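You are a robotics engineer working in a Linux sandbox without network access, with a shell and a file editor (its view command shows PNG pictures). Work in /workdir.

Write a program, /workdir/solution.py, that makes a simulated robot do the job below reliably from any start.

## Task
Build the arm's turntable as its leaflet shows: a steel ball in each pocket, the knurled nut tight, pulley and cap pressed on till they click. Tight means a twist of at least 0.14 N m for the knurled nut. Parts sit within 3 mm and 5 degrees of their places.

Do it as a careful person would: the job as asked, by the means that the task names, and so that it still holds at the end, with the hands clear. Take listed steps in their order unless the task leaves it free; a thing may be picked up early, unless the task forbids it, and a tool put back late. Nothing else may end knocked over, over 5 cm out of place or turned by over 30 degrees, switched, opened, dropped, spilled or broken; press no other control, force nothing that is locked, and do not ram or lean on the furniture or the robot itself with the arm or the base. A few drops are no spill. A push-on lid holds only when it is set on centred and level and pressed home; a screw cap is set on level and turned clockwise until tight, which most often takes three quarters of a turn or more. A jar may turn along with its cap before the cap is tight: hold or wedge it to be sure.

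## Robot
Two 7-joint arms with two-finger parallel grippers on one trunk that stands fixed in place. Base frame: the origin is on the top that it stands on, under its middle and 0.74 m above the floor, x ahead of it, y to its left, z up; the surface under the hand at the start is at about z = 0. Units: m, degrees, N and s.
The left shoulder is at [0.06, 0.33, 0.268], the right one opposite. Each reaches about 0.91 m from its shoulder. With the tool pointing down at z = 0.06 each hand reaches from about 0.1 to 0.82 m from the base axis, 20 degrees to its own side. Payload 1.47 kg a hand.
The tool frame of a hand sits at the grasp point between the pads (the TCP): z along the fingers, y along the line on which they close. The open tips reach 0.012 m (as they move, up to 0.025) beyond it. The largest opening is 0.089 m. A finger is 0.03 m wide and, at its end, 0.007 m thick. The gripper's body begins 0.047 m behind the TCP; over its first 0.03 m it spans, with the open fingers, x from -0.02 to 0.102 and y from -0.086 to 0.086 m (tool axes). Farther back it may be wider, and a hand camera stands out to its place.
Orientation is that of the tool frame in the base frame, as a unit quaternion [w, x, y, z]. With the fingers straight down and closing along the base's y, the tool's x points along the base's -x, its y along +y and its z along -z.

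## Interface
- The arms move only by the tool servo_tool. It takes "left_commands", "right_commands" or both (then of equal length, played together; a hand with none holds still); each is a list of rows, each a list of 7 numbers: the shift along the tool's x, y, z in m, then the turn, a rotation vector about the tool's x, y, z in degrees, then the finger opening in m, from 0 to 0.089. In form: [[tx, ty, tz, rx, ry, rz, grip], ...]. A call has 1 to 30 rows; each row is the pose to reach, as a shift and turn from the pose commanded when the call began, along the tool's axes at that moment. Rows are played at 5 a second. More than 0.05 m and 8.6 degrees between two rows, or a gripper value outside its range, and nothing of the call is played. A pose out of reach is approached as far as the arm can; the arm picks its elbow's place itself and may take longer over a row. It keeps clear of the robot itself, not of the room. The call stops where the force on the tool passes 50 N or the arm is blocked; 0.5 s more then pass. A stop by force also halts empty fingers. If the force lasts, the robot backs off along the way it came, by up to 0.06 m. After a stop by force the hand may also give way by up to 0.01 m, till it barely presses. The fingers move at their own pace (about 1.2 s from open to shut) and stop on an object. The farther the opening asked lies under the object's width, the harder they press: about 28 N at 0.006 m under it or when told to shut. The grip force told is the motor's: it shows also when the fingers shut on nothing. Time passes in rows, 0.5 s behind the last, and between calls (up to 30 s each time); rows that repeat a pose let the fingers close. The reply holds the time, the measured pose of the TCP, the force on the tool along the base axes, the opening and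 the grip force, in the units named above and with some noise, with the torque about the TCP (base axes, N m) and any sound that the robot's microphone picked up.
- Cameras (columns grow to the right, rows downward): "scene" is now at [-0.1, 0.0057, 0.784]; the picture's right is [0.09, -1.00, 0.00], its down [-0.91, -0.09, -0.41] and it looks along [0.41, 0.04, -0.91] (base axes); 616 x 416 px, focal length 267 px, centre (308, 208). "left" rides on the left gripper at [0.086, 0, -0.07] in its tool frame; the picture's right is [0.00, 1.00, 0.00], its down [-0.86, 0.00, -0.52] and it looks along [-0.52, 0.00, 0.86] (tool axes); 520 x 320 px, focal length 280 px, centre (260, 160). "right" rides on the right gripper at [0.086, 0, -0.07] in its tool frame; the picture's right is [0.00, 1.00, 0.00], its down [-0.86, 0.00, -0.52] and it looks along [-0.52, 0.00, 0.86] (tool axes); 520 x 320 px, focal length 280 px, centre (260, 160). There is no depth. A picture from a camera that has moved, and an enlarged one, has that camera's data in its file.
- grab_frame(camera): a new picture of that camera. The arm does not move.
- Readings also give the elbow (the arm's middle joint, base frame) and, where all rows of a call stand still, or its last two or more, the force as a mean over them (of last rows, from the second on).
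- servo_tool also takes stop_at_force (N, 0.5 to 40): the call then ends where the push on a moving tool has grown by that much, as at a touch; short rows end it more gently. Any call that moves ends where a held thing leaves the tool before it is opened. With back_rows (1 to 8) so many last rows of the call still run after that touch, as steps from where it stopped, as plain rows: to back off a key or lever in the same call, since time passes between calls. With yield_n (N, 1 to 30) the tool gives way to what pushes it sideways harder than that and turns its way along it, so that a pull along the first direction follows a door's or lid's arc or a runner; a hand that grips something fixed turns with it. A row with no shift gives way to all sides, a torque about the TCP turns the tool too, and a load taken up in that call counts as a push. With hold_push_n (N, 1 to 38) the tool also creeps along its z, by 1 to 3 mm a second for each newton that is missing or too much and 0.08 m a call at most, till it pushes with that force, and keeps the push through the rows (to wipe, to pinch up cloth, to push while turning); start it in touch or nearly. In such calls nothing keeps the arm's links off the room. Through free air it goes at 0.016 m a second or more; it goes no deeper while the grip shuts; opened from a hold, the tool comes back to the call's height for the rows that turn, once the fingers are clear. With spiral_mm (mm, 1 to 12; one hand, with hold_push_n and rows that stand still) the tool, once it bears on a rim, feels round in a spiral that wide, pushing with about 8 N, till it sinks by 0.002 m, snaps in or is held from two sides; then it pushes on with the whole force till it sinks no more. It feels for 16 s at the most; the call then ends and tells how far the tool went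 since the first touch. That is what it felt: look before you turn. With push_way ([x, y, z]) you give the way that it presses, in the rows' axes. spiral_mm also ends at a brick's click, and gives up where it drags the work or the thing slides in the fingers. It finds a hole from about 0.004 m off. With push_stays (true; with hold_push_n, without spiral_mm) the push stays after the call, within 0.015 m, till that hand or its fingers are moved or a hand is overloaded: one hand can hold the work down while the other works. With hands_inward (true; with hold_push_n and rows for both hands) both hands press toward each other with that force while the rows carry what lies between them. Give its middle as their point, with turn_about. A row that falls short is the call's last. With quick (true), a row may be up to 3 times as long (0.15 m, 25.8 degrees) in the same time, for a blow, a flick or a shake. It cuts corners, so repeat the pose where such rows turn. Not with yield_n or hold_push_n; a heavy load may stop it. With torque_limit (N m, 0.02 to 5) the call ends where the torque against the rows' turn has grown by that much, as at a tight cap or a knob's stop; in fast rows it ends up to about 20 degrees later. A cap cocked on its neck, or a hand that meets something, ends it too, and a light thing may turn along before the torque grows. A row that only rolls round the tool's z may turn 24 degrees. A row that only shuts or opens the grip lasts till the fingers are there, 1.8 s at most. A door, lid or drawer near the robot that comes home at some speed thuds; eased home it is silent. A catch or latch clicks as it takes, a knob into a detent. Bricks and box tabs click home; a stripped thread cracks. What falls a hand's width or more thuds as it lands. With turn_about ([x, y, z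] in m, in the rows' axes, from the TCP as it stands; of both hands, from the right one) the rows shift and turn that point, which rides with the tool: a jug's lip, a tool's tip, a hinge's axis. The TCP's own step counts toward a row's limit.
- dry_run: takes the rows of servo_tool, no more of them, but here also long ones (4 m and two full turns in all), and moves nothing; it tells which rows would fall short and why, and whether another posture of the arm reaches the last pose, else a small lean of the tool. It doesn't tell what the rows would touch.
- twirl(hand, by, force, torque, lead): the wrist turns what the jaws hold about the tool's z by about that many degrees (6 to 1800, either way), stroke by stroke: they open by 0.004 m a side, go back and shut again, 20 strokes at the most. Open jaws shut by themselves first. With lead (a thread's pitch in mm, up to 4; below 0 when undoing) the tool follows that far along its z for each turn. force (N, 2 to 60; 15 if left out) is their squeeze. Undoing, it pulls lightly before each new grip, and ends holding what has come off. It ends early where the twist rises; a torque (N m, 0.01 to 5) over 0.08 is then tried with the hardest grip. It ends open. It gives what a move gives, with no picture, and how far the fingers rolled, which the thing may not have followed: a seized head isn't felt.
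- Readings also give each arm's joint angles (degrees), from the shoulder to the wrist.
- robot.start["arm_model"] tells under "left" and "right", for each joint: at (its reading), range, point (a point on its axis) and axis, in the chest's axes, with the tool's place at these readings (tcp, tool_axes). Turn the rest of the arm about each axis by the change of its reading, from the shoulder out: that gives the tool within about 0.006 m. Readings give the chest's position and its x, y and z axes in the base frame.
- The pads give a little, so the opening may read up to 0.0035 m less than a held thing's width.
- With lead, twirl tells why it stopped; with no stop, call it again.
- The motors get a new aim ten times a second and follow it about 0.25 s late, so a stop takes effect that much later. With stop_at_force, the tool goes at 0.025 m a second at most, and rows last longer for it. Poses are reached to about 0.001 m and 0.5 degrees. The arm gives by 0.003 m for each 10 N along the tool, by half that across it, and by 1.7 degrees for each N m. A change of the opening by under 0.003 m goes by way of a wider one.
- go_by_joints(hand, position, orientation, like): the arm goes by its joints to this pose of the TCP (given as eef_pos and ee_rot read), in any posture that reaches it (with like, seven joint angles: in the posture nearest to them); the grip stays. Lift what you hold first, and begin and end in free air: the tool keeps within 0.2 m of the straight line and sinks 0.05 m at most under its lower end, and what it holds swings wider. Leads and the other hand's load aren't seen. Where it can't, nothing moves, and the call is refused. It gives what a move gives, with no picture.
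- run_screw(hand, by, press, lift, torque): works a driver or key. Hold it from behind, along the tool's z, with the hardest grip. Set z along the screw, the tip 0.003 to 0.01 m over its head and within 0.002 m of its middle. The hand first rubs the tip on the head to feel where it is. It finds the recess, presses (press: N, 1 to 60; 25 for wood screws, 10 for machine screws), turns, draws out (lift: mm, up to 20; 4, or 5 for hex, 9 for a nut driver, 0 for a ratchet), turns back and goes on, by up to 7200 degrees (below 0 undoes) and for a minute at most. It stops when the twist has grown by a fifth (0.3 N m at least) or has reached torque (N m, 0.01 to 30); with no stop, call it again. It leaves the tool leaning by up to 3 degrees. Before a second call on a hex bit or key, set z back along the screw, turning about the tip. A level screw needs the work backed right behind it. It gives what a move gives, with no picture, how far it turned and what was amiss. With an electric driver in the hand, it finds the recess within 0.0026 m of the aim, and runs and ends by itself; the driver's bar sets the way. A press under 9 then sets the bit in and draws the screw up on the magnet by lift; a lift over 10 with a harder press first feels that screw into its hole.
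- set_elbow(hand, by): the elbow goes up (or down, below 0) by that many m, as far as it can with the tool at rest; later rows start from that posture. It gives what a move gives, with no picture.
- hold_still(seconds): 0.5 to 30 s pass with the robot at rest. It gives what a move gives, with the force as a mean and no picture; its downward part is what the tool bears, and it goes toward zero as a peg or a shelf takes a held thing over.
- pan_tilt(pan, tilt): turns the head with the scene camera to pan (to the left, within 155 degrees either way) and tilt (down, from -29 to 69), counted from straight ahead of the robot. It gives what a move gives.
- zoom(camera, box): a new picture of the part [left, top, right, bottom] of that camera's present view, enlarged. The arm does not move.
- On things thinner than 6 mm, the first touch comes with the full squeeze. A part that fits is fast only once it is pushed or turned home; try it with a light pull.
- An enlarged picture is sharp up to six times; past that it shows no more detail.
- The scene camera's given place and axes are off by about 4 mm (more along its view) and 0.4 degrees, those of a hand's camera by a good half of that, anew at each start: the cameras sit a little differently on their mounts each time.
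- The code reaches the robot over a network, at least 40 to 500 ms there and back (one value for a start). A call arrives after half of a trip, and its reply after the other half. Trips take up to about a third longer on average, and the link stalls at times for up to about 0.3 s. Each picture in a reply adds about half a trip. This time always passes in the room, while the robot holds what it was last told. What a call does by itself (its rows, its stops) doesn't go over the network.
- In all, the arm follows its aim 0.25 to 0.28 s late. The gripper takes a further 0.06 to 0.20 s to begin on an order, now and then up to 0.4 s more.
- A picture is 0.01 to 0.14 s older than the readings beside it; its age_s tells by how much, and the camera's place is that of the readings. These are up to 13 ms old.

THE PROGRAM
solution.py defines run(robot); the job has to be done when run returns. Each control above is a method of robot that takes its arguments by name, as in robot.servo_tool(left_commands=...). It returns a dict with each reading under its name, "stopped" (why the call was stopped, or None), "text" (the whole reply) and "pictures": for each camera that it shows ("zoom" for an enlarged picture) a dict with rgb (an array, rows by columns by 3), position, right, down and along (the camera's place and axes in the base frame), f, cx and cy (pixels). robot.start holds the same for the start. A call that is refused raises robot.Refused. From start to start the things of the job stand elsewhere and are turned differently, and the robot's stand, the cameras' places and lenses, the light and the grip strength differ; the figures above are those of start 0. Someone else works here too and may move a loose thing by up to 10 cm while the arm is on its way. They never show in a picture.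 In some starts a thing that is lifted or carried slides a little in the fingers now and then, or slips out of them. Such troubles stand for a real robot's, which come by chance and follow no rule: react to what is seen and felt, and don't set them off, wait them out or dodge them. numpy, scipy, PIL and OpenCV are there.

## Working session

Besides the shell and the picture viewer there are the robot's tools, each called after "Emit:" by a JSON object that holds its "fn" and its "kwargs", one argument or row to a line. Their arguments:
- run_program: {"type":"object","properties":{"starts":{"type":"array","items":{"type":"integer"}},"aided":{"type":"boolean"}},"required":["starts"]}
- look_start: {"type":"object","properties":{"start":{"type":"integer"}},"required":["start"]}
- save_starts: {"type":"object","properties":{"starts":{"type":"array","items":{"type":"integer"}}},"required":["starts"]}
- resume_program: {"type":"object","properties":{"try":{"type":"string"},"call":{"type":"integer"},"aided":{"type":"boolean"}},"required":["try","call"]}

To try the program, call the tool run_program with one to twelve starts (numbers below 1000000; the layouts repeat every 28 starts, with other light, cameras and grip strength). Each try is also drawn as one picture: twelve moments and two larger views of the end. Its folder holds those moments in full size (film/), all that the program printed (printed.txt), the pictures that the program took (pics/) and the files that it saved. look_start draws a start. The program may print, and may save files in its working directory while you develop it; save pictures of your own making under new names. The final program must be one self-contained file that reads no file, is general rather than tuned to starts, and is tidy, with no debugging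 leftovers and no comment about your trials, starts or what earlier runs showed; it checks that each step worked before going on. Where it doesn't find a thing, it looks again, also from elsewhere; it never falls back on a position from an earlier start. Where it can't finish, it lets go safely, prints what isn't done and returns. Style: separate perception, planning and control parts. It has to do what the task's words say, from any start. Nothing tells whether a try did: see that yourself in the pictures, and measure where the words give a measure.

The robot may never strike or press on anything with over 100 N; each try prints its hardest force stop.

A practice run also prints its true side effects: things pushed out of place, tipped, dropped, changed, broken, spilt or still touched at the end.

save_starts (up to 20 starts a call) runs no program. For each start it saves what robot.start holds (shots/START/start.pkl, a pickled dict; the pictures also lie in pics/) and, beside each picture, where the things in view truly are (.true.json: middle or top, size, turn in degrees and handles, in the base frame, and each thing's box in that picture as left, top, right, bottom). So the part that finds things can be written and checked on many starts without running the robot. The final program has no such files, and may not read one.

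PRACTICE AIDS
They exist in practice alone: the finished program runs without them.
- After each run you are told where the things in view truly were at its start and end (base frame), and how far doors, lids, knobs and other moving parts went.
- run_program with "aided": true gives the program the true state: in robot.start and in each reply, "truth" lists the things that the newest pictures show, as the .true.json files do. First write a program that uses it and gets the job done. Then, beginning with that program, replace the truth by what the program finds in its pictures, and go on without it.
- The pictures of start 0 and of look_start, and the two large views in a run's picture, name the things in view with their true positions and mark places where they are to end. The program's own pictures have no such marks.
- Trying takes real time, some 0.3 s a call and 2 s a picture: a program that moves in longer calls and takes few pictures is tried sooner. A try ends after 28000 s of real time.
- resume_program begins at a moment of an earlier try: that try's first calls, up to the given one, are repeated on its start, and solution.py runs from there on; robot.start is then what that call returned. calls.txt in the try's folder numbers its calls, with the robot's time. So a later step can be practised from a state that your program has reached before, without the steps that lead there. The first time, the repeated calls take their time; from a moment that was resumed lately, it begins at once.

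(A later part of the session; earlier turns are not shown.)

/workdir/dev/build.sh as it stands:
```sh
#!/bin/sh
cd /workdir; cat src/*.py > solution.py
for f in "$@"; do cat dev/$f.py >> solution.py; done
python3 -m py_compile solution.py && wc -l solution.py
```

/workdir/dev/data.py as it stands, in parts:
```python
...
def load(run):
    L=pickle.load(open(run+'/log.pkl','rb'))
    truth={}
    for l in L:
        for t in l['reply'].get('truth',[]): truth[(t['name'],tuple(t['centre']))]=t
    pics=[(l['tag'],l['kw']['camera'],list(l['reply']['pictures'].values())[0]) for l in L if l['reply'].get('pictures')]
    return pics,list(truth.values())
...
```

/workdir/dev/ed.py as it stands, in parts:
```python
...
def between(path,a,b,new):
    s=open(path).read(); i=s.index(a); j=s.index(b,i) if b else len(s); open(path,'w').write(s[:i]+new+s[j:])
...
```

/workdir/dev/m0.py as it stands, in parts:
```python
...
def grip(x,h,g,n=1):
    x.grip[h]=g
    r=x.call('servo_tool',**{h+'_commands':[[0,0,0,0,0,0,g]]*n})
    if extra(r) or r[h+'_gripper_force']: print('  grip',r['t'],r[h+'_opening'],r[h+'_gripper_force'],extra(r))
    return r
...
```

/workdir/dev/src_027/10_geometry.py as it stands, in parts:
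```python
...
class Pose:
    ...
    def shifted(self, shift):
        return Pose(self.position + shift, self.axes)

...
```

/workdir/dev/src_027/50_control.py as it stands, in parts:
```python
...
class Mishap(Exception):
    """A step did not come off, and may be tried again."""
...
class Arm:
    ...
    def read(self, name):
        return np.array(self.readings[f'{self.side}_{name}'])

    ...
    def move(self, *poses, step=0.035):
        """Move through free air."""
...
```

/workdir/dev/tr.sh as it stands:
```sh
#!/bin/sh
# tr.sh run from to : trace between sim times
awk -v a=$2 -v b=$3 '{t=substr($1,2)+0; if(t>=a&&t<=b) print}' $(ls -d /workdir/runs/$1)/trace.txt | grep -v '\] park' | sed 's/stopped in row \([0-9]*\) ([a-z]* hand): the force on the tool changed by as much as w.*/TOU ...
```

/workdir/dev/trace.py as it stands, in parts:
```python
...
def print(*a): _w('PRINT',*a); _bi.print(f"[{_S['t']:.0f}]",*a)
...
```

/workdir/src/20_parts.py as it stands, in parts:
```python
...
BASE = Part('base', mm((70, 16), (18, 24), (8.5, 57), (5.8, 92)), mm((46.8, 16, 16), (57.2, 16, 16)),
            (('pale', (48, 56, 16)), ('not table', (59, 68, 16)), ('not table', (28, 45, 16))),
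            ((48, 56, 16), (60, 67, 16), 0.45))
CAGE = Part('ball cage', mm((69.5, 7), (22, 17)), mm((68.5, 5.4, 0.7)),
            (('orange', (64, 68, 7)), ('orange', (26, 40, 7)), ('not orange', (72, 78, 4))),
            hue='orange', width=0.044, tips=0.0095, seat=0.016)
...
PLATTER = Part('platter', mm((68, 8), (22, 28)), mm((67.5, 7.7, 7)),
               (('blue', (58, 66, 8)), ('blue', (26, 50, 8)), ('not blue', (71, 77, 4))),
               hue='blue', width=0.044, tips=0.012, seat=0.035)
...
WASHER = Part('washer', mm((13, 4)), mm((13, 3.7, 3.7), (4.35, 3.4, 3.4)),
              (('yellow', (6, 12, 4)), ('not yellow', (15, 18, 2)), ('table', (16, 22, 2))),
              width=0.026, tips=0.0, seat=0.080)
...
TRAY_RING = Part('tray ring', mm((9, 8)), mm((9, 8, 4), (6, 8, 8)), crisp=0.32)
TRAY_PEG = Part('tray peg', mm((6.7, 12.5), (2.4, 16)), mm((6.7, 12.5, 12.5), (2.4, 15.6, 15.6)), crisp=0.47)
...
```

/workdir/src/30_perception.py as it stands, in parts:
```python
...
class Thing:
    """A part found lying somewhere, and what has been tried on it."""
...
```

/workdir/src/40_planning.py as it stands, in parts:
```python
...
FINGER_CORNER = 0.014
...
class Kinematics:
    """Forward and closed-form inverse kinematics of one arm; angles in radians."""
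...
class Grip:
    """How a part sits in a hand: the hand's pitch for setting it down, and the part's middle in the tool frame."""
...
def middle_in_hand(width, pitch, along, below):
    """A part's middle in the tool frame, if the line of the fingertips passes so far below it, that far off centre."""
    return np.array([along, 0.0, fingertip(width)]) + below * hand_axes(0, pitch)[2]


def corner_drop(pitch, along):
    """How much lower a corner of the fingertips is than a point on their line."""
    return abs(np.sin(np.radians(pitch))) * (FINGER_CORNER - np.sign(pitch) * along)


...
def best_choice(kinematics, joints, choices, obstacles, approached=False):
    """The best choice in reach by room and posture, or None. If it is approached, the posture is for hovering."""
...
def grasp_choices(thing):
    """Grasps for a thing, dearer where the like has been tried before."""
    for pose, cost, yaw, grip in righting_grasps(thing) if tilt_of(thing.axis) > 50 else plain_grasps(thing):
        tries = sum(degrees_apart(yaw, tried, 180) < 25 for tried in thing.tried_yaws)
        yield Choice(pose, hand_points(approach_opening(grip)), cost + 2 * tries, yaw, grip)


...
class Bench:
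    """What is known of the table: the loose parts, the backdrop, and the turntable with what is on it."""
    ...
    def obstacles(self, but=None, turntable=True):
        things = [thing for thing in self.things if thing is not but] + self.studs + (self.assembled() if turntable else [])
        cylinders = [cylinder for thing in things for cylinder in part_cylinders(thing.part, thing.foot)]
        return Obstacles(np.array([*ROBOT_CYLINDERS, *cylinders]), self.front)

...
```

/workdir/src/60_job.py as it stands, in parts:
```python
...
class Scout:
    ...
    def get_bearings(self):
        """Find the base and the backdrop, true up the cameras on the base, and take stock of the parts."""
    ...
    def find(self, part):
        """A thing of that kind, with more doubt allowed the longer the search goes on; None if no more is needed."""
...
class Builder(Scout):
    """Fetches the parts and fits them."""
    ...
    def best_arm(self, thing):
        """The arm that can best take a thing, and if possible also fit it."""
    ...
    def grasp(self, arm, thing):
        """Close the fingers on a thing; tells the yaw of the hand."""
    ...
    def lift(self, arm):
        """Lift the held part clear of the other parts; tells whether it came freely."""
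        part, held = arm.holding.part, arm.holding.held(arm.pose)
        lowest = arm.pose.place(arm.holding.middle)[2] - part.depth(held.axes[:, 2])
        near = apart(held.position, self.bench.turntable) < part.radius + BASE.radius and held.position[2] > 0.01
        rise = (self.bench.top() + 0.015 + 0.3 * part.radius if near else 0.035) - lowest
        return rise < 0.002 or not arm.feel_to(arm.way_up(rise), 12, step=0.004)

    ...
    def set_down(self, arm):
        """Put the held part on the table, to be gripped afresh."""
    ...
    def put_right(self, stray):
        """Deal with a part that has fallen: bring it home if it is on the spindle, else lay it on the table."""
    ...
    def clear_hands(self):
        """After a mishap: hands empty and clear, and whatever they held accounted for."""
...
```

```bash
cd /workdir; dev/tr.sh 030_start145 905 1075 190 | grep -vE 'go_by| pic |plan_grasp..left' | head -90
```

```text
[906s c509]   plan_grasp ('left',[268.2,-179,4],(135,0,0,[0,0,23.1],3.28,0.55))
[912s c512]   servo l 1  [268.3,-179.4,139.3] [135,0] F [0.3,0.2,-0.3] o 32.4 0 
[912s c513]   studs [('r',291,-237),('r',249,-237),('r',291,-195),('r',291,-153),('r',249,-195),('r',250,-153)]
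[912s c513]   detect [('washer',267,-178,1)]
[912s c513]   fit washer at [268.1,-179.6,4] shift [-0.2,-0.4] support 0.61 err[-0.9,-0.6,0] z0.004 tilt0
[912s c513]   plan_grasp ('left',[268.1,-179.6,4],(180,30,0,[10.8,0,24.7],4.84,0.39))
[917s c515]   servo l 4  [292.3,-179.6,64.8] [180,30] F [-0.4,0.2,-0.1] o 32.4 0.1 
[917s c516]   fit washer at [269,-179.7,4] shift [0.8,-0.1] support 1.04 err[-0,-0.7,0] z0.004 tilt0
[917s c516]   triangulate [268,-179.6,3.5] err[-1,-0.6,-0.5] z0.004 tilt0
[922s c518]   servo l 21 {'stop_at_force': 3} [273.5,-180.3,33] [180,30] F [-0.3,0,-0.3] o 32.4 0 TOUCH row 21
[924s c519]   servo l 1  [274.6,-179.9,34.9] [180,30] F [-0.1,0.4,3.5] o 23.4 6.6 
[924s c520]   fit washer at [267.4,-180,4.1] shift [1.8,-0.8] support 0.96 err[-1.6,0,0.1] z0.004 tilt2
[924s c520]   inspect_grip ([8.8,-0.8,29.5],'was',[10.4,-0,28.5])
[926s c522]   servo l 9 {'stop_at_force': 12} [274.3,-179.7,41.7] [180,30] F [0.6,-0.2,0.1] o 19 0 stopped in row 4 (left hand): the held thing left the tool; the commanded pose is now the m
[926s c522] PRINT washer: it did not come up with the hand
[926s c522] clear_hands
[927s c523]   servo l 1  [274.3,-179.6,41.7] [180,30] F [-0.4,-0.1,0] o 26.4 0 
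[928s c525]   servo l 3  [298.6,-180.2,84.9] [180,30] F [-0.1,0.4,0.1] o 26.4 0 
[928s c525] look_round 
[930s c527]   servo l 3  [298.7,-179.8,134.2] [180,30] F [-0.2,-0.3,0.3] o 26.4 0.1 
[932s c529]   studs [('r',292,-154),('r',249,-153),('r',376,-154),('r',333,-196),('r',333,-239),('r',334,-154),('r',291,-238),('r',249,-196),('r',291,-196),('r',249,-238)]
[932s c529]   detect [('washer',266,-180,1)]
[932s c529] look_over washer 
[947s c541]   RECOGNISE washer 5 pics to 145 0.04 ([266,-179,2],'tilt',0,'score',1.57,'') TRUE ([267,-179,6],0)
[947s c541]   plan_grasp ('left',[265.6,-179.1,0],(210,0,0,[8,0,23.1],13.01,1.43))
[947s c541]   plan_grasp ('right',[265.6,-179.1,0],(240,0,0,[8,0,23.1],13.8,1.43))
[947s c541] grasp right washer
[947s c541]   plan_grasp ('right',[265.6,-179.1,0],(240,0,0,[8,0,23.1],13.8,1.43))
[968s c543]   servo r 1  [261.9,-185.6,134.9] [-120,0] F [0.5,0.1,-0.3] o 32.4 0.1 
[968s c544]   studs [('r',291,-153),('r',249,-153),('r',291,-237),('r',249,-195),('r',249,-237),('r',291,-195)]
[968s c544]   detect [('washer',265,-181,1)]
[968s c544]   fit washer at [265.6,-178.7,4] shift [0.2,1] support 0.61 err[-1.4,0.3,0] z0.004 tilt0
[968s c544]   plan_grasp ('right',[265.6,-178.7,4],(180,21,0,[10.7,0,24.3],5.21,0.72))
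[973s c546]   servo r 4  [278.2,-177.7,69.4] [-180,21] F [-0.4,0.1,0.9] o 32.4 0.1 
[973s c547]   fit washer at [266.3,-179.4,4] shift [0.7,-0.7] support 1.04 err[-0.7,-0.4,0] z0.004 tilt0
[973s c547]   triangulate [265.4,-179.3,3.1] err[-1.6,-0.3,-0.9] z0.004 tilt0
[978s c549]   servo r 21 {'stop_at_force': 3} [266.6,-179.1,32.5] [-180,21] F [-0.2,-0.4,0.9] o 32.4 0.1 TOUCH row 21
[980s c550]   servo r 1  [267.5,-178.6,34.1] [-180,21] F [-1.2,-0.4,3.8] o 24.9 10.1 
[980s c551]   fit washer at [264.9,-178.9,4.2] shift [1.5,-0.5] support 0.77 err[-2.1,-0.9,0.2] z0.004 tilt3
[980s c551]   inspect_grip ([8.3,-0.5,27.9],'was',[9.7,-0,27.3])
[981s c553]   servo r 9 {'stop_at_force': 12} [266.5,-178.7,39] [-180,21] F [0.4,0.2,-0.7] o 18.8 0 stopped in row 4 (right hand): the held thing left the tool; the commanded pose is now the
[981s c553] PRINT washer: it did not come up with the hand
[981s c553] clear_hands
[982s c554]   servo r 1  [266.6,-178.7,39] [-180,21] F [-0.8,-0.1,0.4] o 25.8 0.1 
[984s c556]   servo r 3  [283.7,-179.7,85.1] [-180,21] F [0.6,0.2,0.6] o 25.8 0 
[984s c556] look_round 
[986s c558]   servo r 3  [281.6,-179.3,133.6] [-180,21] F [-0.7,-0.2,-0.6] o 25.8 0.1 
[988s c560]   studs [('r',291,-155),('r',332,-197),('r',249,-155),('r',333,-155),('r',290,-197),('r',290,-239),('r',332,-239),('r',375,-155)]
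[988s c560]   detect [('washer',263,-181,1)]
[988s c560] look_over washer 
[998s c570]   RECOGNISE washer 5 pics to 154 0.04 ([264,-179,2],'tilt',0,'score',1.51,'') TRUE ([265,-178,6],0)
[998s c570]   plan_grasp ('left',[263.9,-178.5,0],(240,12,0,[10.7,0,23.8],13.71,1.2))
[998s c570]   plan_grasp ('right',[263.9,-178.5,0],(90,30,0,[10.8,0,24.7],9.42,1))
[998s c570] grasp right washer
[998s c570]   plan_grasp ('right',[263.9,-178.5,0],(90,30,0,[10.8,0,24.7],9.42,1))
[1016s c572]   servo r 1  [264.3,-236.9,124.2] [90,30] F [0,-0.3,0.3] o 32 0 
[1016s c573]   studs [('r',249,-238),('r',291,-238),('r',249,-195),('r',291,-196),('r',291,-154),('r',249,-154)]
[1016s c573]   detect [('washer',264,-174,0.99)]
[1016s c573]   fit washer at [263.7,-179.1,4] shift [-0.2,-0.6] support 0.61 err[-1.3,-1.1,0] z0.004 tilt0
[1016s c573]   plan_grasp ('right',[263.7,-179.1,4],(90,21,0,[10.7,0,24.3],5.88,0.48))
[1019s c575]   servo r 2  [264.6,-237.2,134.5] [90,30] F [0.4,-0.1,-0.5] o 32 0.1 
[1021s c577]   servo r 4  [266.1,-191.8,69.3] [90,21] F [-0.8,0.1,0.6] o 32 0 
[1021s c578]   fit washer at [264.2,-179.4,4] shift [0.5,-0.2] support 1.17 err[-0.8,-1.4,0] z0.004 tilt0
[1021s c578]   triangulate [263.9,-176.2,1.5] err[-1.1,1.8,-2.5] z0.004 tilt0
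[1026s c580]   servo r 21 {'stop_at_force': 3} [264,-178.3,32.7] [90,21] F [-0.3,-1,1] o 32 0 TOUCH row 21
[1028s c581]   servo r 1  [264,-178.3,33] [90,21] F [0.3,-0.3,1.5] o 25.4 12.7 
[1028s c582]   fit washer at [263.3,-179.3,4.2] shift [-0.2,-0.2] support 0.87 err[-0.7,-1.3,0.2] z0.004 tilt0
[1028s c582]   inspect_grip ([10.1,-0.2,25.4],'was',[10,-0,25.5])
[1029s c584]   servo r 8 {'stop_at_force': 12} [265,-178.9,39.8] [90,21] F [0.1,-0.6,0.9] o 18.9 0.1 stopped in row 4 (right hand): the held thing left the tool; the commanded pose is now th
[1029s c584] PRINT washer: it did not come up with the hand
[1029s c584] clear_hands
[1030s c585]   servo r 1  [265.1,-178.9,39.8] [90,21] F [0.8,0.5,-0.2] o 26 0 
[1032s c587]   servo r 3  [264.9,-196.7,87.7] [90,21] F [0.4,-0.1,1.2] o 26 0 
[1032s c587] look_round 
[1033s c589]   servo r 3  [264,-197,133.1] [90,21] F [0.1,-0.9,0] o 26 0 
[1035s c591]   studs [('r',333,-238),('r',291,-196),('r',291,-153),('r',290,-238),('r',333,-196),('r',249,-153),('r',249,-195),('r',248,-238),('r',333,-154),('r',371,-154)]
[1035s c591]   detect [('washer',261,-179,1)]
[1035s c591] look_over washer 
[1046s c601]   RECOGNISE washer 5 pics to 163 0.04 ([262,-178,2],'tilt',0,'score',1.55,'') TRUE ([263,-177,6],0)
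[1046s c601]   plan_grasp ('left',[261.9,-177.8,0],(105,12,0,[10.7,0,23.8],12.72,1.07))
[1046s c601]   plan_grasp ('right',[261.9,-177.8,0],(90,30,0,[10.8,0,24.7],8.1,0.72))
[1046s c601] grasp right washer
[1046s c601]   plan_grasp ('right',[261.9,-177.8,0],(90,30,0,[10.8,0,24.7],8.1,0.72))
[1065s c603]   servo r 1  [261.9,-236.1,123.8] [90,30] F [0.2,-0.3,-0.3] o 32 0.1 
[1065s c604]   studs [('r',249,-238),('r',291,-238),('r',291,-196),('r',249,-196),('r',291,-154),('r',249,-154)]
[1065s c604]   detect [('washer',262,-173,0.99)]
[1065s c604]   fit washer at [261.5,-178.6,4] shift [-0.4,-0.8] support 0.6 err[-1.5,-1.6,0] z0.004 tilt0
[1065s c604]   plan_grasp ('right',[261.5,-178.6,4],(60,-12,0,[-10.7,0,23.8],4.84,0.68))
[1068s c606]   servo r 2  [260.9,-235.8,133.8] [90,30] F [0.3,-0.8,-1] o 32 0 
[1072s c608]   servo r 4  [263.3,-175.7,70.6] [60,-12] F [-0.5,0.2,-0.6] o 32 0.1 
```

```bash
cd /workdir; python3 dev/wash.py | sed 's/the right arm was stopped in ro/DROP/; s/the left arm was stopped in row/DROP/; s/it did not come up with the han/NOLIFT/g' | tr '|' '\n' | grep -E ' p-?(12|21|30) ' | sed 's/^0[0-9]*_start[0-9]*//' | sort -k2,2 | cut -c1-80
```

```text
 y165 p-12 a-10.7 c1.6) z0.0/4 t0 oNone FzNone: the fingers have no room round  
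 y60 p-12 a-10.7 c0.68) z4.0/4 t0 o26.1 Fz 0.5:ok
 y0 p-21 a-10.7 c0.28) z4.0/4 t0 o25.3 Fz 3.1:ok
 y0 p-21 a-10.7 c0.68) z4.0/8 t0 o25.9 Fz 1.5:ok
 y165 p-21 a-10.7 c1.37) z4.0/4 t0 oNone FzNone: the fingers have no room round 
 y90 p-21 a-10.7 c0.32) z4.0/4 t0 o25.2 Fz 2.6:ok
 y90 p-21 a-10.7 c0.45) z4.0/4 t0 o26.1 Fz 2.5:ok
 y90 p-21 a-10.7 c0.91) z4.0/4 t0 o25.9 Fz 0.3: DROP
 y165 p12 a10.7 c0.0) z4.0/4 t4 o25.3 Fz 2.1:ok
 y195 p12 a10.7 c0.19) z4.0/4 t0 o25.9 Fz 0.9:ok
 y240 p12 a10.7 c0.19) z7.6/4 t12 o25.4 Fz 2.4:ok
 y345 p12 a10.7 c0.0) z4.0/4 t4 o25.8 Fz 2.2:ok
 y105 p21 a10.7 c0.34) z4.0/4 t5 o25.0 Fz -0.1:ok
 y105 p21 a10.7 c0.58) z4.0/4 t5 o25.5 Fz 2.7:ok
 y105 p21 a10.7 c1.07) z4.0/4 t0 o25.4 Fz -0.2: DROP 
 y180 p21 a10.7 c0.26) z4.0/4 t0 o25.3 Fz 3.3: DROP
 y180 p21 a10.7 c0.33) z4.0/4 t0 o25.2 Fz 2.6:ok
 y180 p21 a10.7 c0.34) z4.0/4 t5 o25.9 Fz -0.4:ok
 y180 p21 a10.7 c0.38) z4.0/4 t0 o25.0 Fz 3.0:ok
 y180 p21 a10.7 c0.68) z4.0/4 t0 o25.7 Fz 0.3: DROP
 y180 p21 a10.7 c0.72) z4.0/4 t0 o24.9 Fz 3.8: NOLIFT 
 y180 p21 a10.7 c1.35) z4.0/4 t4 oNone FzNone: the fingers have no room round  
 y90 p21 a10.7 c0.34) z4.0/4 t0 o25.9 Fz 0.6: DROP
 y90 p21 a10.7 c0.48) z4.0/4 t0 o25.4 Fz 1.5: NOLIFT 
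 y150 p30 a10.8 c0.73) z4.0/4 t4 o25.2 Fz 2.8:ok
 y165 p30 a10.8 c0.64) z4.0/4 t0 oNone FzNone: the fingers met something on th 
 y165 p30 a10.8 c0.65) z4.0/4 t0 o25.5 Fz -0.2:ok
 y165 p30 a10.8 c0.7) z4.0/4 t0 o25.2 Fz -0.3:ok
 y165 p30 a10.8 c1.65) z0.0/4 t0 oNone FzNone: the fingers have no room round  
 y180 p30 a10.8 c0.39) z4.0/4 t0 o23.4 Fz 3.5: NOLIFT 
 y180 p30 a10.8 c0.46) z4.0/4 t5 o26.0 Fz 0.5:ok
 y180 p30 a10.8 c0.65) z4.0/4 t0 o22.9 Fz 4.4: NOLIFT 
 y180 p30 a10.8 c1.12) z4.0/4 t5 o25.2 Fz 3.1: NOLIFT 
```

```bash
cd /workdir/dev; cat tumble.py | head -40; cat > corner.py <<'E'


# ======== dev: experiment on corner grips of the washer
_way=[None]
_grips=grips
def grips(part):
    if _way[0] is None: yield from _grips(part); return
    pitch,along=_way[0]
    yield Grip(part,pitch,middle_in_hand(part.width,pitch,along,part.height/2-corner_drop(pitch,along))),0.0
def run(robot):
    b=Builder(robot); b.get_bearings(); out=[]
    ways=[None]+[(p,np.sign(p)*a/1000) for rep in range(2) for p in (21,-21,30) for a in (11,12.5,14)]+[(21,0.0125),(21,0.014),(21,0.0155),(21,0.0155)]
    while ways:
        _way[0]=None
        try:
            t=b.find(WASHER)
            if t.stray: b.put_right(t); continue
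            way=_way[0]=ways.pop(0) if t.foot[2]==0 else None
            arm=b.best_arm(t); note=''
            try:
                b.grasp(arm,t); note=f"o{arm.opening*1000:.1f} f{arm.read('gripper_force')} Fz{arm.read('ft_force')[2]} mid{np.round(arm.holding.middle*1000,1).tolist()}"
                if not b.lift(arm): raise Mishap('nolift')
                p=arm.pose; arm.move(p.shifted([0,0.04,0]),p.shifted([0,-0.04,0]),p,step=0.02); note+=f" -> o{arm.opening*1000:.1f} f{arm.read('gripper_force')}"
                _way[0]=None; b.set_down(arm); print(way,note,'ok')
            except Mishap as m:
                print(way,note,str(m)[:40]); _way[0]=None; arm.knocks=0; b.clear_hands()
        except Mishap as m:
            print('--',m); b.clear_hands()
E
./build.sh corner trace
```

```text
# ======== dev: drop parts on purpose and practise standing them up again
LISTS=[(CAP,CAGE,SPACER,NUT,PULLEY),(NUT,SPACER,CAP,CAGE,BEARING),(SPACER,CAP,PLATTER,NUT,WASHER)]
LIMIT=5
def _drop(b,part,rng):
    thing=b.find(part); arm=b.best_arm(thing); b.grasp(arm,thing); b.lift(arm); g=arm.holding; B=b.bench
    if part in (CAGE,PLATTER):
        yaw=yaw_and_pitch(arm.pose.axes)[0]; d=unit((arm.pose.position-B.turntable)*[1,1,0])
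        arm.carry([g.hand(B.turntable+d*rng.uniform(0.02,0.1)+0.11*UP,yaw+k) for k in(0,30,-30,60,-60)],B.obstacles())
    else:
        spots=B.free_spots(b.head.look(B.turntable,0.4),part,arm.pose.position)
        p=-70 if part.height>0.009 else -30
        g2=replace(g,pitch=p,lean=hand_axes(0,p)@hand_axes(0,g.pitch).T@UP)
        for spot in spots:
            c=b.plan_placing(arm,g2,spot+0.035*UP)
            if c and c.crowding<0.5 and c.cost<2: break
        arm.holding=g2; arm.carry([c.pose.raised(rng.uniform(0,0.02))],B.obstacles())
    arm.set_fingers(min(part.width+0.012,WIDEST))
def run(robot):
    b=Builder(robot); b.get_bearings(); B=b.bench; rng=np.random.default_rng(int(abs(B.turntable[0]*1e6+B.turntable[1]*1e7)))
    for part in LISTS[rng.integers(3)][:LIMIT]:
        try: _drop(b,part,rng); _w('DROP',part.name)
        except (Mishap,Stuck) as m: _w('PRINT drop failed',m)
        trouble=True; fool=part in (CAP,NUT) and rng.random()<0.5
        for k in range(7):
            try:
                if trouble: b.clear_hands()
                t=b.find(part); trouble=False
                if not t.stray or apart(t.foot,B.turntable)==0 and part is CAGE: print(part.name,'stands after',k,_truth(part,t.foot)); break
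                if fool and 80<tilt_of(t.axis)<100: fool=False; t.foot=t.foot+part.height*t.axis; t.axis=-t.axis; _w('FOOL')
                if apart(t.foot,B.turntable)==0: t.foot=t.foot+[0.0006,0,0]
                b.put_right(t)
            except Mishap as m: print(part.name,m); trouble=True
            except Stuck as m: print(part.name,'STUCK',m); break
        else: print(part.name,'GAVE UP')
        B.upset.discard(part)
    b.withdraw()
2217 solution.py
```

Emit:
{"fn": "run_program", "kwargs": {
  "starts": [173,174],
  "aided": true
}}

```text
start 173: the program ran to its end; ended at 1156 s after 627 calls; force stops 0; side effects: none; picture: runs/031_start173/film.png
truly, at the start (base frame, m): turntable base middle [0.224, -0.016, 0.046], turned 61.0 degrees; ball cage middle [0.222, 0.17, 0.009], turned 84.0 degrees; steel ball middle [0.282, -0.295, 0.01], turned -134.0 degrees; steel ball middle [0.355, -0.168, 0.014], turned -81.0 degrees; steel ball middle [0.478, -0.146, 0.01], turned -32.0 degrees; steel ball middle [0.407, -0.282, 0.01], turned -117.0 degrees; steel ball middle [0.451, -0.092, 0.01], turned 141.0 degrees; steel ball middle [0.411, 0.135, 0.01], turned -81.0 degrees; steel ball middle [0.395, -0.385, 0.01], turned -76.0 degrees; steel ball middle [0.495, -0.022, 0.01], turned 65.0 degrees; platter middle [0.567, 0.23, 0.014], turned -77.0 degrees; sealed bearing middle [0.318, -0.352, 0.005], turned -67.0 degrees; nylon spacer middle [0.48, 0.116, 0.007], turned -106.0 degrees; brass washer middle [0.269, -0.179, 0.006], turned -126.0 degrees; toothed pulley middle [0.461, 0.047, 0.007], turned -77.0 degrees; knurled nut middle [0.354, -0.014, 0.011], turned 175.0 degrees
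truly, at the end (base frame, m): turntable base middle [0.224, -0.016, 0.046], turned 61.0 degrees; ball cage middle [0.222, 0.17, 0.009], turned 84.0 degrees; steel ball middle [0.145, -0.166, 0.01], turned 113.0 degrees; steel ball middle [0.282, -0.295, 0.01], turned -134.0 degrees; steel ball middle [0.355, -0.168, 0.014], turned -81.0 degrees; steel ball middle [0.478, -0.146, 0.01], turned -32.0 degrees; steel ball middle [0.407, -0.282, 0.01], turned -117.0 degrees; steel ball middle [0.084, -0.13, 0.01], turned -38.0 degrees; steel ball middle [0.451, -0.092, 0.01], turned 141.0 degrees; steel ball middle [0.411, 0.135, 0.01], turned -81.0 degrees; steel ball middle [0.395, -0.385, 0.01], turned -76.0 degrees; steel ball middle [0.495, -0.022, 0.01], turned 65.0 degrees; platter middle [0.567, 0.23, 0.014], turned -77.0 degrees; sealed bearing middle [0.318, -0.352, 0.005], turned -67.0 degrees; nylon spacer middle [0.48, 0.116, 0.007], turned -106.0 degrees; brass washer middle [0.35, 0.084, 0.002], turned -90.0 degrees
[90] None o21.7 f5.6 Fz3.7 mid[7.1, -0.5, 30.3] nolift
[180] None o25.3 f14.0 Fz1.9 mid[9.5, 0.0, 27.0] -> o24.8 f13.6 the left arm was stopped in row 17 (left
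[252] None o25.6 f15.8 Fz1.6 mid[0.6, -0.3, 23.9] -> o25.6 f15.1 ok
[280] (21, np.float64(0.011)) o25.6 f16.8 Fz1.9 mid[10.1, -0.2, 25.8] -> o25.6 f17.2 the left arm was stopped in row 1 (left 
[352] (21, np.float64(0.0125)) o25.9 f17.9 Fz0.6 mid[11.9, -0.2, 24.9] -> o25.9 f17.7 ok
[390] (21, np.float64(0.014)) o25.9 f16.4 Fz0.4 mid[11.4, -0.7, 25.3] -> o25.9 f16.1 ok
[430] (-21, np.float64(-0.011)) o25.8 f16.9 Fz0.5 mid[-10.2, -0.2, 25.5] -> o25.8 f16.2 ok
[468] (-21, np.float64(-0.0125)) o25.7 f16.9 Fz-0.2 mid[-12.6, -0.2, 24.8] -> o25.7 f17.3 ok
[507] (-21, np.float64(-0.014)) o25.7 f17.5 Fz0.7 mid[-14.4, -0.2, 24.1] -> o25.7 f18.2 ok
[544] (30, np.float64(0.011)) o25.0 f14.9 Fz0.6 mid[9.7, -0.3, 26.9] -> o25.0 f15.3 ok
[579] (30, np.float64(0.0125)) o25.2 f16.4 Fz0.5 mid[11.0, -0.3, 25.9] -> o25.2 f16.5 ok
[616] (30, np.float64(0.014)) o24.9 f16.4 Fz1.7 mid[10.7, -0.3, 26.3] -> o24.9 f16.7 ok
[653] (21, np.float64(0.011)) o26.0 f15.8 Fz1.1 mid[10.3, -0.2, 25.7] -> o26.0 f15.9 ok
[690] (21, np.float64(0.0125)) o25.9 f16.5 Fz0.8 mid[11.4, -0.1, 25.1] -> o25.9 f16.7 ok
[728] (21, np.float64(0.014)) o25.8 f16.2 Fz-0.2 mid[12.7, -0.2, 25.0] -> o25.8 f16.3 ok
[768] (-21, np.float64(-0.011)) o26.0 f17.1 Fz1.1 mid[-10.3, -0.2, 25.5] -> o26.0 f17.1 ok
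[805] (-21, np.float64(-0.0125)) o25.2 f15.5 Fz1.7 mid[-11.8, -0.3, 25.1] -> o25.2 f15.2 ok
[841] (-21, np.float64(-0.014)) o25.1 f16.8 Fz0.8 mid[-13.0, -0.2, 24.8] -> o25.1 f17.0 ok
[864] (30, np.float64(0.011)) o22.4 f9.2 Fz4.2 mid[7.9, -0.0, 29.9] nolift
[918] (30, np.float64(0.0125)) o25.1 f15.2 Fz3.2 mid[9.2, 0.0, 28.3] nolift
[1007] (30, np.float64(0.014)) o25.9 f18.1 Fz1.9 mid[10.7, -0.3, 25.8] -> o25.9 f18.0 ok
[1045] (21, 0.0125) o26.1 f17.1 Fz1.7 mid[10.4, -0.2, 25.2] -> o26.1 f18.0 ok
[1082] (21, 0.014) o26.0 f17.0 Fz0.9 mid[11.9, -0.3, 24.7] -> o26.0 f16.6 ok
[1120] (21, 0.0155) o25.3 f16.5 Fz1.5 mid[13.3, -0.2, 23.9] -> o25.3 f15.3 ok
[1156] (21, 0.0155) o25.3 f16.3 Fz1.1 mid[13.3, -0.1, 24.3] -> o25.3 f16.3 ok

start 174: the program ran to its end; ended at 966 s after 525 calls; force stops 0; side effects: none; picture: runs/031_start174/film.png
truly, at the start (base frame, m): turntable base middle [0.261, -0.035, 0.046], turned -83.0 degrees; ball cage middle [0.294, 0.225, 0.009], turned 179.0 degrees; steel ball middle [0.462, -0.019, 0.01], turned -153.0 degrees; steel ball middle [0.139, -0.168, 0.01], turned -140.0 degrees; steel ball middle [0.14, -0.085, 0.01], turned -58.0 degrees; steel ball middle [0.415, 0.013, 0.01], turned 105.0 degrees; steel ball middle [0.403, -0.3, 0.01], turned -14.0 degrees; steel ball middle [0.418, -0.037, 0.01], turned -83.0 degrees; steel ball middle [0.124, 0.002, 0.01], turned -18.0 degrees; steel ball middle [0.497, -0.284, 0.01], turned 30.0 degrees; steel ball middle [0.375, -0.08, 0.01], turned 18.0 degrees; steel ball middle [0.309, 0.1, 0.01], turned 87.0 degrees; platter middle [0.472, 0.219, 0.014], turned -73.0 degrees; sealed bearing middle [0.32, -0.318, 0.005], turned 127.0 degrees; nylon spacer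 middle [0.066, -0.174, 0.007], turned -17.0 degrees; brass washer middle [0.377, -0.188, 0.006], turned -85.0 degrees
truly, at the end (base frame, m): turntable base middle [0.261, -0.035, 0.046], turned -83.0 degrees; ball cage middle [0.294, 0.225, 0.009], turned 179.0 degrees; steel ball middle [0.462, -0.019, 0.01], turned -153.0 degrees; steel ball middle [0.139, -0.168, 0.01], turned -140.0 degrees; steel ball middle [0.14, -0.085, 0.01], turned -58.0 degrees; steel ball middle [0.415, 0.013, 0.01], turned 105.0 degrees; steel ball middle [0.403, -0.3, 0.01], turned -14.0 degrees; steel ball middle [0.418, -0.037, 0.01], turned -83.0 degrees; steel ball middle [0.124, 0.002, 0.01], turned -18.0 degrees; steel ball middle [0.497, -0.284, 0.01], turned 30.0 degrees; steel ball middle [0.375, -0.08, 0.01], turned 18.0 degrees; steel ball middle [0.309, 0.1, 0.01], turned 87.0 degrees; platter middle [0.472, 0.219, 0.014], turned -73.0 degrees; sealed bearing middle [0.32, -0.318, 0.005], turned 127.0 degrees; nylon spacer middle [0.066, -0.174, 0.007], turned -17.0 degrees; brass washer middle [0.35, 0.041, 0.002], turned 30.0 degrees
[104] None o25.8 f15.8 Fz2.7 mid[-0.2, 0.2, 22.1] -> o25.8 f16.9 ok
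[139] None o25.6 f16.9 Fz1.1 mid[0.1, 0.2, 24.5] -> o25.6 f16.9 ok
[177] (21, np.float64(0.011)) o25.3 f16.2 Fz1.6 mid[10.4, 0.4, 26.3] -> o25.3 f16.1 ok
[216] (21, np.float64(0.0125)) o26.1 f18.2 Fz2.1 mid[11.6, 0.2, 25.5] -> o26.1 f17.7 ok
[253] (21, np.float64(0.014)) o26.2 f16.5 Fz0.5 mid[12.6, 0.2, 24.8] -> o26.2 f16.3 ok
[294] (-21, np.float64(-0.011)) o25.3 f15.9 Fz-0.2 mid[-10.3, 0.2, 26.0] -> o25.3 f16.0 ok
[332] (-21, np.float64(-0.0125)) o25.3 f17.1 Fz1.6 mid[-11.7, 0.1, 25.6] -> o25.3 f16.5 ok
[368] (-21, np.float64(-0.014)) o25.3 f17.1 Fz1.3 mid[-13.2, 0.3, 25.0] -> o25.3 f16.2 ok
[407] (30, np.float64(0.011)) o25.2 f15.9 Fz0.6 mid[8.4, 0.2, 28.4] -> o25.2 f16.4 ok
[442] (30, np.float64(0.0125)) o25.1 f16.5 Fz0.8 mid[9.8, 0.1, 27.3] -> o25.1 f16.3 ok
[476] (30, np.float64(0.014)) o25.1 f16.5 Fz-0.6 mid[12.3, 0.2, 25.4] -> o25.1 f15.5 ok
[511] (21, np.float64(0.011)) o25.2 f16.1 Fz-0.4 mid[9.0, 0.2, 26.7] -> o25.2 f16.0 ok
[550] (21, np.float64(0.0125)) o25.1 f16.2 Fz-0.3 mid[11.2, 0.2, 25.6] -> o25.1 f16.2 ok
[590] (21, np.float64(0.014)) o25.8 f16.2 Fz0.6 mid[12.9, 0.5, 25.7] -> o25.8 f16.8 ok
[627] (-21, np.float64(-0.011)) o26.0 f16.5 Fz2.5 mid[-10.5, 0.3, 26.2] -> o26.0 f16.9 ok
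[664] (-21, np.float64(-0.0125)) o26.2 f17.3 Fz2.7 mid[-11.9, 0.3, 25.6] -> o26.2 f17.4 ok
[704] (-21, np.float64(-0.014)) o24.9 f16.9 Fz0.2 mid[-12.3, 0.2, 25.0] -> o24.9 f16.7 ok
[744] (30, np.float64(0.011)) o25.3 f17.0 Fz1.7 mid[8.5, 0.4, 28.0] -> o25.3 f17.0 ok
[780] (30, np.float64(0.0125)) o25.3 f17.0 Fz2.2 mid[10.2, 0.1, 27.2] -> o25.3 f16.6 ok
[816] (30, np.float64(0.014)) o25.5 f16.9 Fz1.2 mid[11.1, 0.7, 26.4] -> o25.5 f16.9 ok
[855] (21, 0.0125) o25.2 f17.3 Fz1.8 mid[11.3, 0.3, 26.0] -> o25.2 f16.8 ok
[893] (21, 0.014) o25.2 f16.5 Fz2.1 mid[12.9, 0.2, 25.4] -> o25.2 f16.6 ok
[930] (21, 0.0155) o25.3 f16.5 Fz-0.1 mid[13.5, 0.2, 25.3] -> o25.3 f16.3 ok
[966] (21, 0.0155) o26.0 f18.2 Fz1.6 mid[15.0, 0.2, 24.1] -> o26.0 f18.8 ok
```

```bash
cd /workdir/dev; cat > e.py <<'E'
from ed import *
between(N,"    corner = 0.011 if part is WASHER","    for pitch, along, cost in ways:",'''    corner = FINGER_CORNER if part is WASHER else 0.008
    ways += [(side * pitch, side * corner, cost) for pitch, cost in ((12, 0.9), (21, 1.4), (30, 2.2)) for side in (1, -1)]
''')
E
python3 e.py; sed -n '/^def grips/,/^def plain/p' ../src/40_planning.py; cat > t_wg.py <<'E'
from log import *
st=pickle.load(open('/workdir/shots/1/start.pkl','rb'))
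K=Kinematics(st['arm_model']['right'],np.array(st['chest position'])); q=np.radians(st['right_joint angles'])
B=Bench(np.array([0.336,0.039,0])); B.mounted=[BASE,CAGE,PLATTER]; B.front[:]=0.55
B.studs=[Thing(TRAY_RING,np.array([x,y,0])) for x in (0.2495,0.2915,0.3335,0.3755) for y in (-0.153,-0.195,-0.237) if (x,y)!=(0.3755,-0.195)]
B.studs[-1]=Thing(TRAY_PEG,B.studs[-1].foot)
for p in ((317,-219),(269,-179),(377,-188),(272,-211),(359,-207),(355,-227),(379,-193),(358,-184),(356,-171),(272,-174),(312.5,-174),(312.5,-216),(270.5,-216)):
    t=Thing(WASHER,np.array([*p,4])/1000)
    c=best_choice(K,q,grasp_choices(t),B.obstacles(),True)
    print(p,c and (round(c.yaw),round(c.grip.pitch),np.round(c.grip.middle*1000,1),round(float(c.cost),1),round(float(c.crowding),2)))
E
python3 t_wg.py
```

```text
def grips(part):
    """Ways to grip a part, with their costs: upright, off centre, or pitched with a corner of the fingers."""
    ways = [(0, 0.0, 0.0), (0, 0.008, 0.5), (0, -0.008, 0.5)]
    corner = FINGER_CORNER if part is WASHER else 0.008
    ways += [(side * pitch, side * corner, cost) for pitch, cost in ((12, 0.9), (21, 1.4), (30, 2.2)) for side in (1, -1)]
    for pitch, along, cost in ways:
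        tips = max(part.tips, corner_drop(pitch, along) + max(part.tips - 0.002, 0))
        yield Grip(part, pitch, middle_in_hand(part.width, pitch, along, part.height / 2 - tips)), cost


def plain_grasps(thing):
(317, -219) (180, 21, array([13.3,  0. , 23.2]), 4.4, 0.34)
(269, -179) (0, -21, array([-13.3,   0. ,  23.2]), 5.4, 0.74)
(377, -188) (300, 0, array([ 0. ,  0. , 23.1]), 2.2, 0.0)
(272, -211) (270, 21, array([13.3,  0. , 23.2]), 4.2, 0.33)
(359, -207) (315, 0, array([ 0. ,  0. , 23.1]), 2.8, 0.42)
(355, -227) (345, 12, array([13.6,  0. , 23.2]), 3.3, 0.0)
(379, -193) (300, 0, array([ 0. ,  0. , 23.1]), 2.2, 0.0)
(358, -184) (225, 0, array([ 0. ,  0. , 23.1]), 3.1, 0.42)
(356, -171) (270, 21, array([13.3,  0. , 23.2]), 4.4, 0.39)
(272, -174) (270, 30, array([13. ,  0. , 23.4]), 4.9, 0.19)
(312.5, -174) (0, -30, array([-13. ,   0. ,  23.4]), 4.9, 0.18)
(312.5, -216) (270, 30, array([13. ,  0. , 23.4]), 4.9, 0.18)
(270.5, -216) (270, 30, array([13. ,  0. , 23.4]), 4.9, 0.18)
```

```bash
cd /workdir; grep -h 'twirl' runs/030_start14[1-3]/trace.txt | cut -c1-420; grep -c snap runs/030_*/trace.txt runs/029_*/trace.txt; grep -h snap runs/030_start14[1-3]/trace.txt | cut -c1-330; awk 'length>125{print FILENAME": "FNR": "length}' src/*.py; python3 -m pyflakes src/*.py 2>&1 | head -3; ls runs/030_start141; head -5 runs/030_start141/calls.txt
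```

```text
[1369s c634]   twirl l 0 {'by': 720, 'lead': 1.25, 'torque': 0.2} [354.8, -20.9, 117.7] [105.0, -0.0] F [-0.4, -0.1, -0.5] o 50.8 0.0 fingers rolled: 720.0 strokes: 5
[1422s c635]   twirl l 0 {'by': 720, 'lead': 1.25, 'torque': 0.2} [355.1, -21.1, 115.1] [104.0, -0.0] F [0.3, 0.2, 0.8] o 50.5 0.0 fingers rolled: 720.0 strokes: 6
[1473s c636]   twirl l 0 {'by': 720, 'lead': 1.25, 'torque': 0.2} [355.2, -21.2, 113.5] [124.0, -0.0] F [0.3, -0.2, 0.6] o 50.1 0.0 fingers rolled: 557.0 strokes: 6 stopped: the twist at the wrist rose to the torque asked for
[942s c484]   twirl r 0 {'by': 720, 'lead': 1.25, 'torque': 0.2} [323.3, -20.0, 116.7] [-165.0, 0.0] F [0.3, 1.2, -0.5] o 50.0 0.1 fingers rolled: 720.0 strokes: 5
[994s c485]   twirl r 0 {'by': 720, 'lead': 1.25, 'torque': 0.2} [323.0, -20.4, 114.5] [-166.0, 1.0] F [0.4, 0.3, 0.1] o 49.4 0.1 fingers rolled: 720.0 strokes: 6
[1045s c486]   twirl r 0 {'by': 720, 'lead': 1.25, 'torque': 0.2} [323.7, -20.2, 113.3] [-136.0, -0.0] F [-0.6, 1.3, 0.5] o 49.4 0.0 fingers rolled: 559.0 strokes: 6 stopped: the twist at the wrist rose to the torque asked for
[818s c430]   twirl r 0 {'by': 720, 'lead': 1.25, 'torque': 0.2} [190.5, -16.6, 118.7] [-150.0, 0.0] F [0.5, -0.1, -0.8] o 51.0 0.0 fingers rolled: 720.0 strokes: 5
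[870s c431]   twirl r 0 {'by': 720, 'lead': 1.25, 'torque': 0.2} [190.5, -16.3, 116.2] [-150.0, -0.0] F [-0.4, 0.7, -0.2] o 51.0 0.0 fingers rolled: 720.0 strokes: 6
[920s c432]   twirl r 0 {'by': 720, 'lead': 1.25, 'torque': 0.2} [190.5, -15.9, 113.1] [-132.0, -0.0] F [0.2, 0.3, 0.2] o 50.2 0.1 fingers rolled: 573.0 strokes: 6 stopped: the twist at the wrist rose to the torque asked for
runs/030_start141/trace.txt:2
runs/030_start142/trace.txt:2
runs/030_start143/trace.txt:2
runs/030_start144/trace.txt:2
runs/030_start145/trace.txt:2
runs/030_start147/trace.txt:2
runs/030_start149/trace.txt:2
runs/030_start151/trace.txt:2
runs/029_start112/trace.txt:2
runs/029_start113/trace.txt:1
runs/029_start117/trace.txt:2
runs/029_start118/trace.txt:2
runs/029_start120/trace.txt:2
runs/029_start122/trace.txt:2
runs/029_start124/trace.txt:2
runs/029_start125/trace.txt:2
[734s c355]   servo r 1  [353.3, -21.1, 66.5] [0.0, 0.0] F [0.4, -0.6, -0.1] o 66.3 0.0 heard: snap
[1712s c744]   servo l 1  [355.2, -21.1, 129.1] [-135.0, -0.0] F [-0.5, -0.3, 0.0] o 27.2 0.0 heard: snap
[546s c282]   servo r 3 {'stop_at_force': 6} [321.9, -19.1, 68.0] [-15.0, 0.0] F [-0.3, -0.9, 4.1] o 57.9 27.7 heard: snap
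[1137s c537]   servo r 5 {'hold_push_n': 8, 'spiral_mm': 2} [323.1, -19.9, 126.1] [-135.0, -1.0] F [0.2, -0.2, 1.4] o 19.4 27.9 the right tool went since the first touch: [-0.001, -0.0005, -0.0057] heard: snap stopped in row 5 (right hand): it sank and bears again, or is held from two sides; the commanded pose is now the measure
[558s c291]   servo r 3 {'stop_at_force': 6} [190.7, -15.8, 69.0] [-105.0, 0.0] F [-0.3, 0.3, 0.7] o 58.4 17.2 heard: snap stopped in row 3 (right hand): the force on the tool changed by as much as was asked; the commanded pose now lies on the row's line, as far along as the tool got
[1011s c488]   servo r 14 {'stop_at_force': 15} [190.7, -16.9, 136.5] [15.0, 0.0] F [0.9, 1.4, 0.2] o 0.0 17.5 heard: snap stopped in row 11 (right hand): the force on the tool changed by as much as was asked; the commanded pose now lies on the row's line, as far along as the tool got
src/40_planning.py: 432: 128
src/40_planning.py: 559: 135
src/60_job.py: 255: 127
python3.13: No module named pyflakes
calls.txt
film
film.png
log.pkl
pics
printed.txt
solution.py
trace.txt
1 3.8 s go_by_joints
2 7.6 s go_by_joints
3 7.9 s zoom
4 8.6 s zoom
5 12.7 s go_by_joints
```

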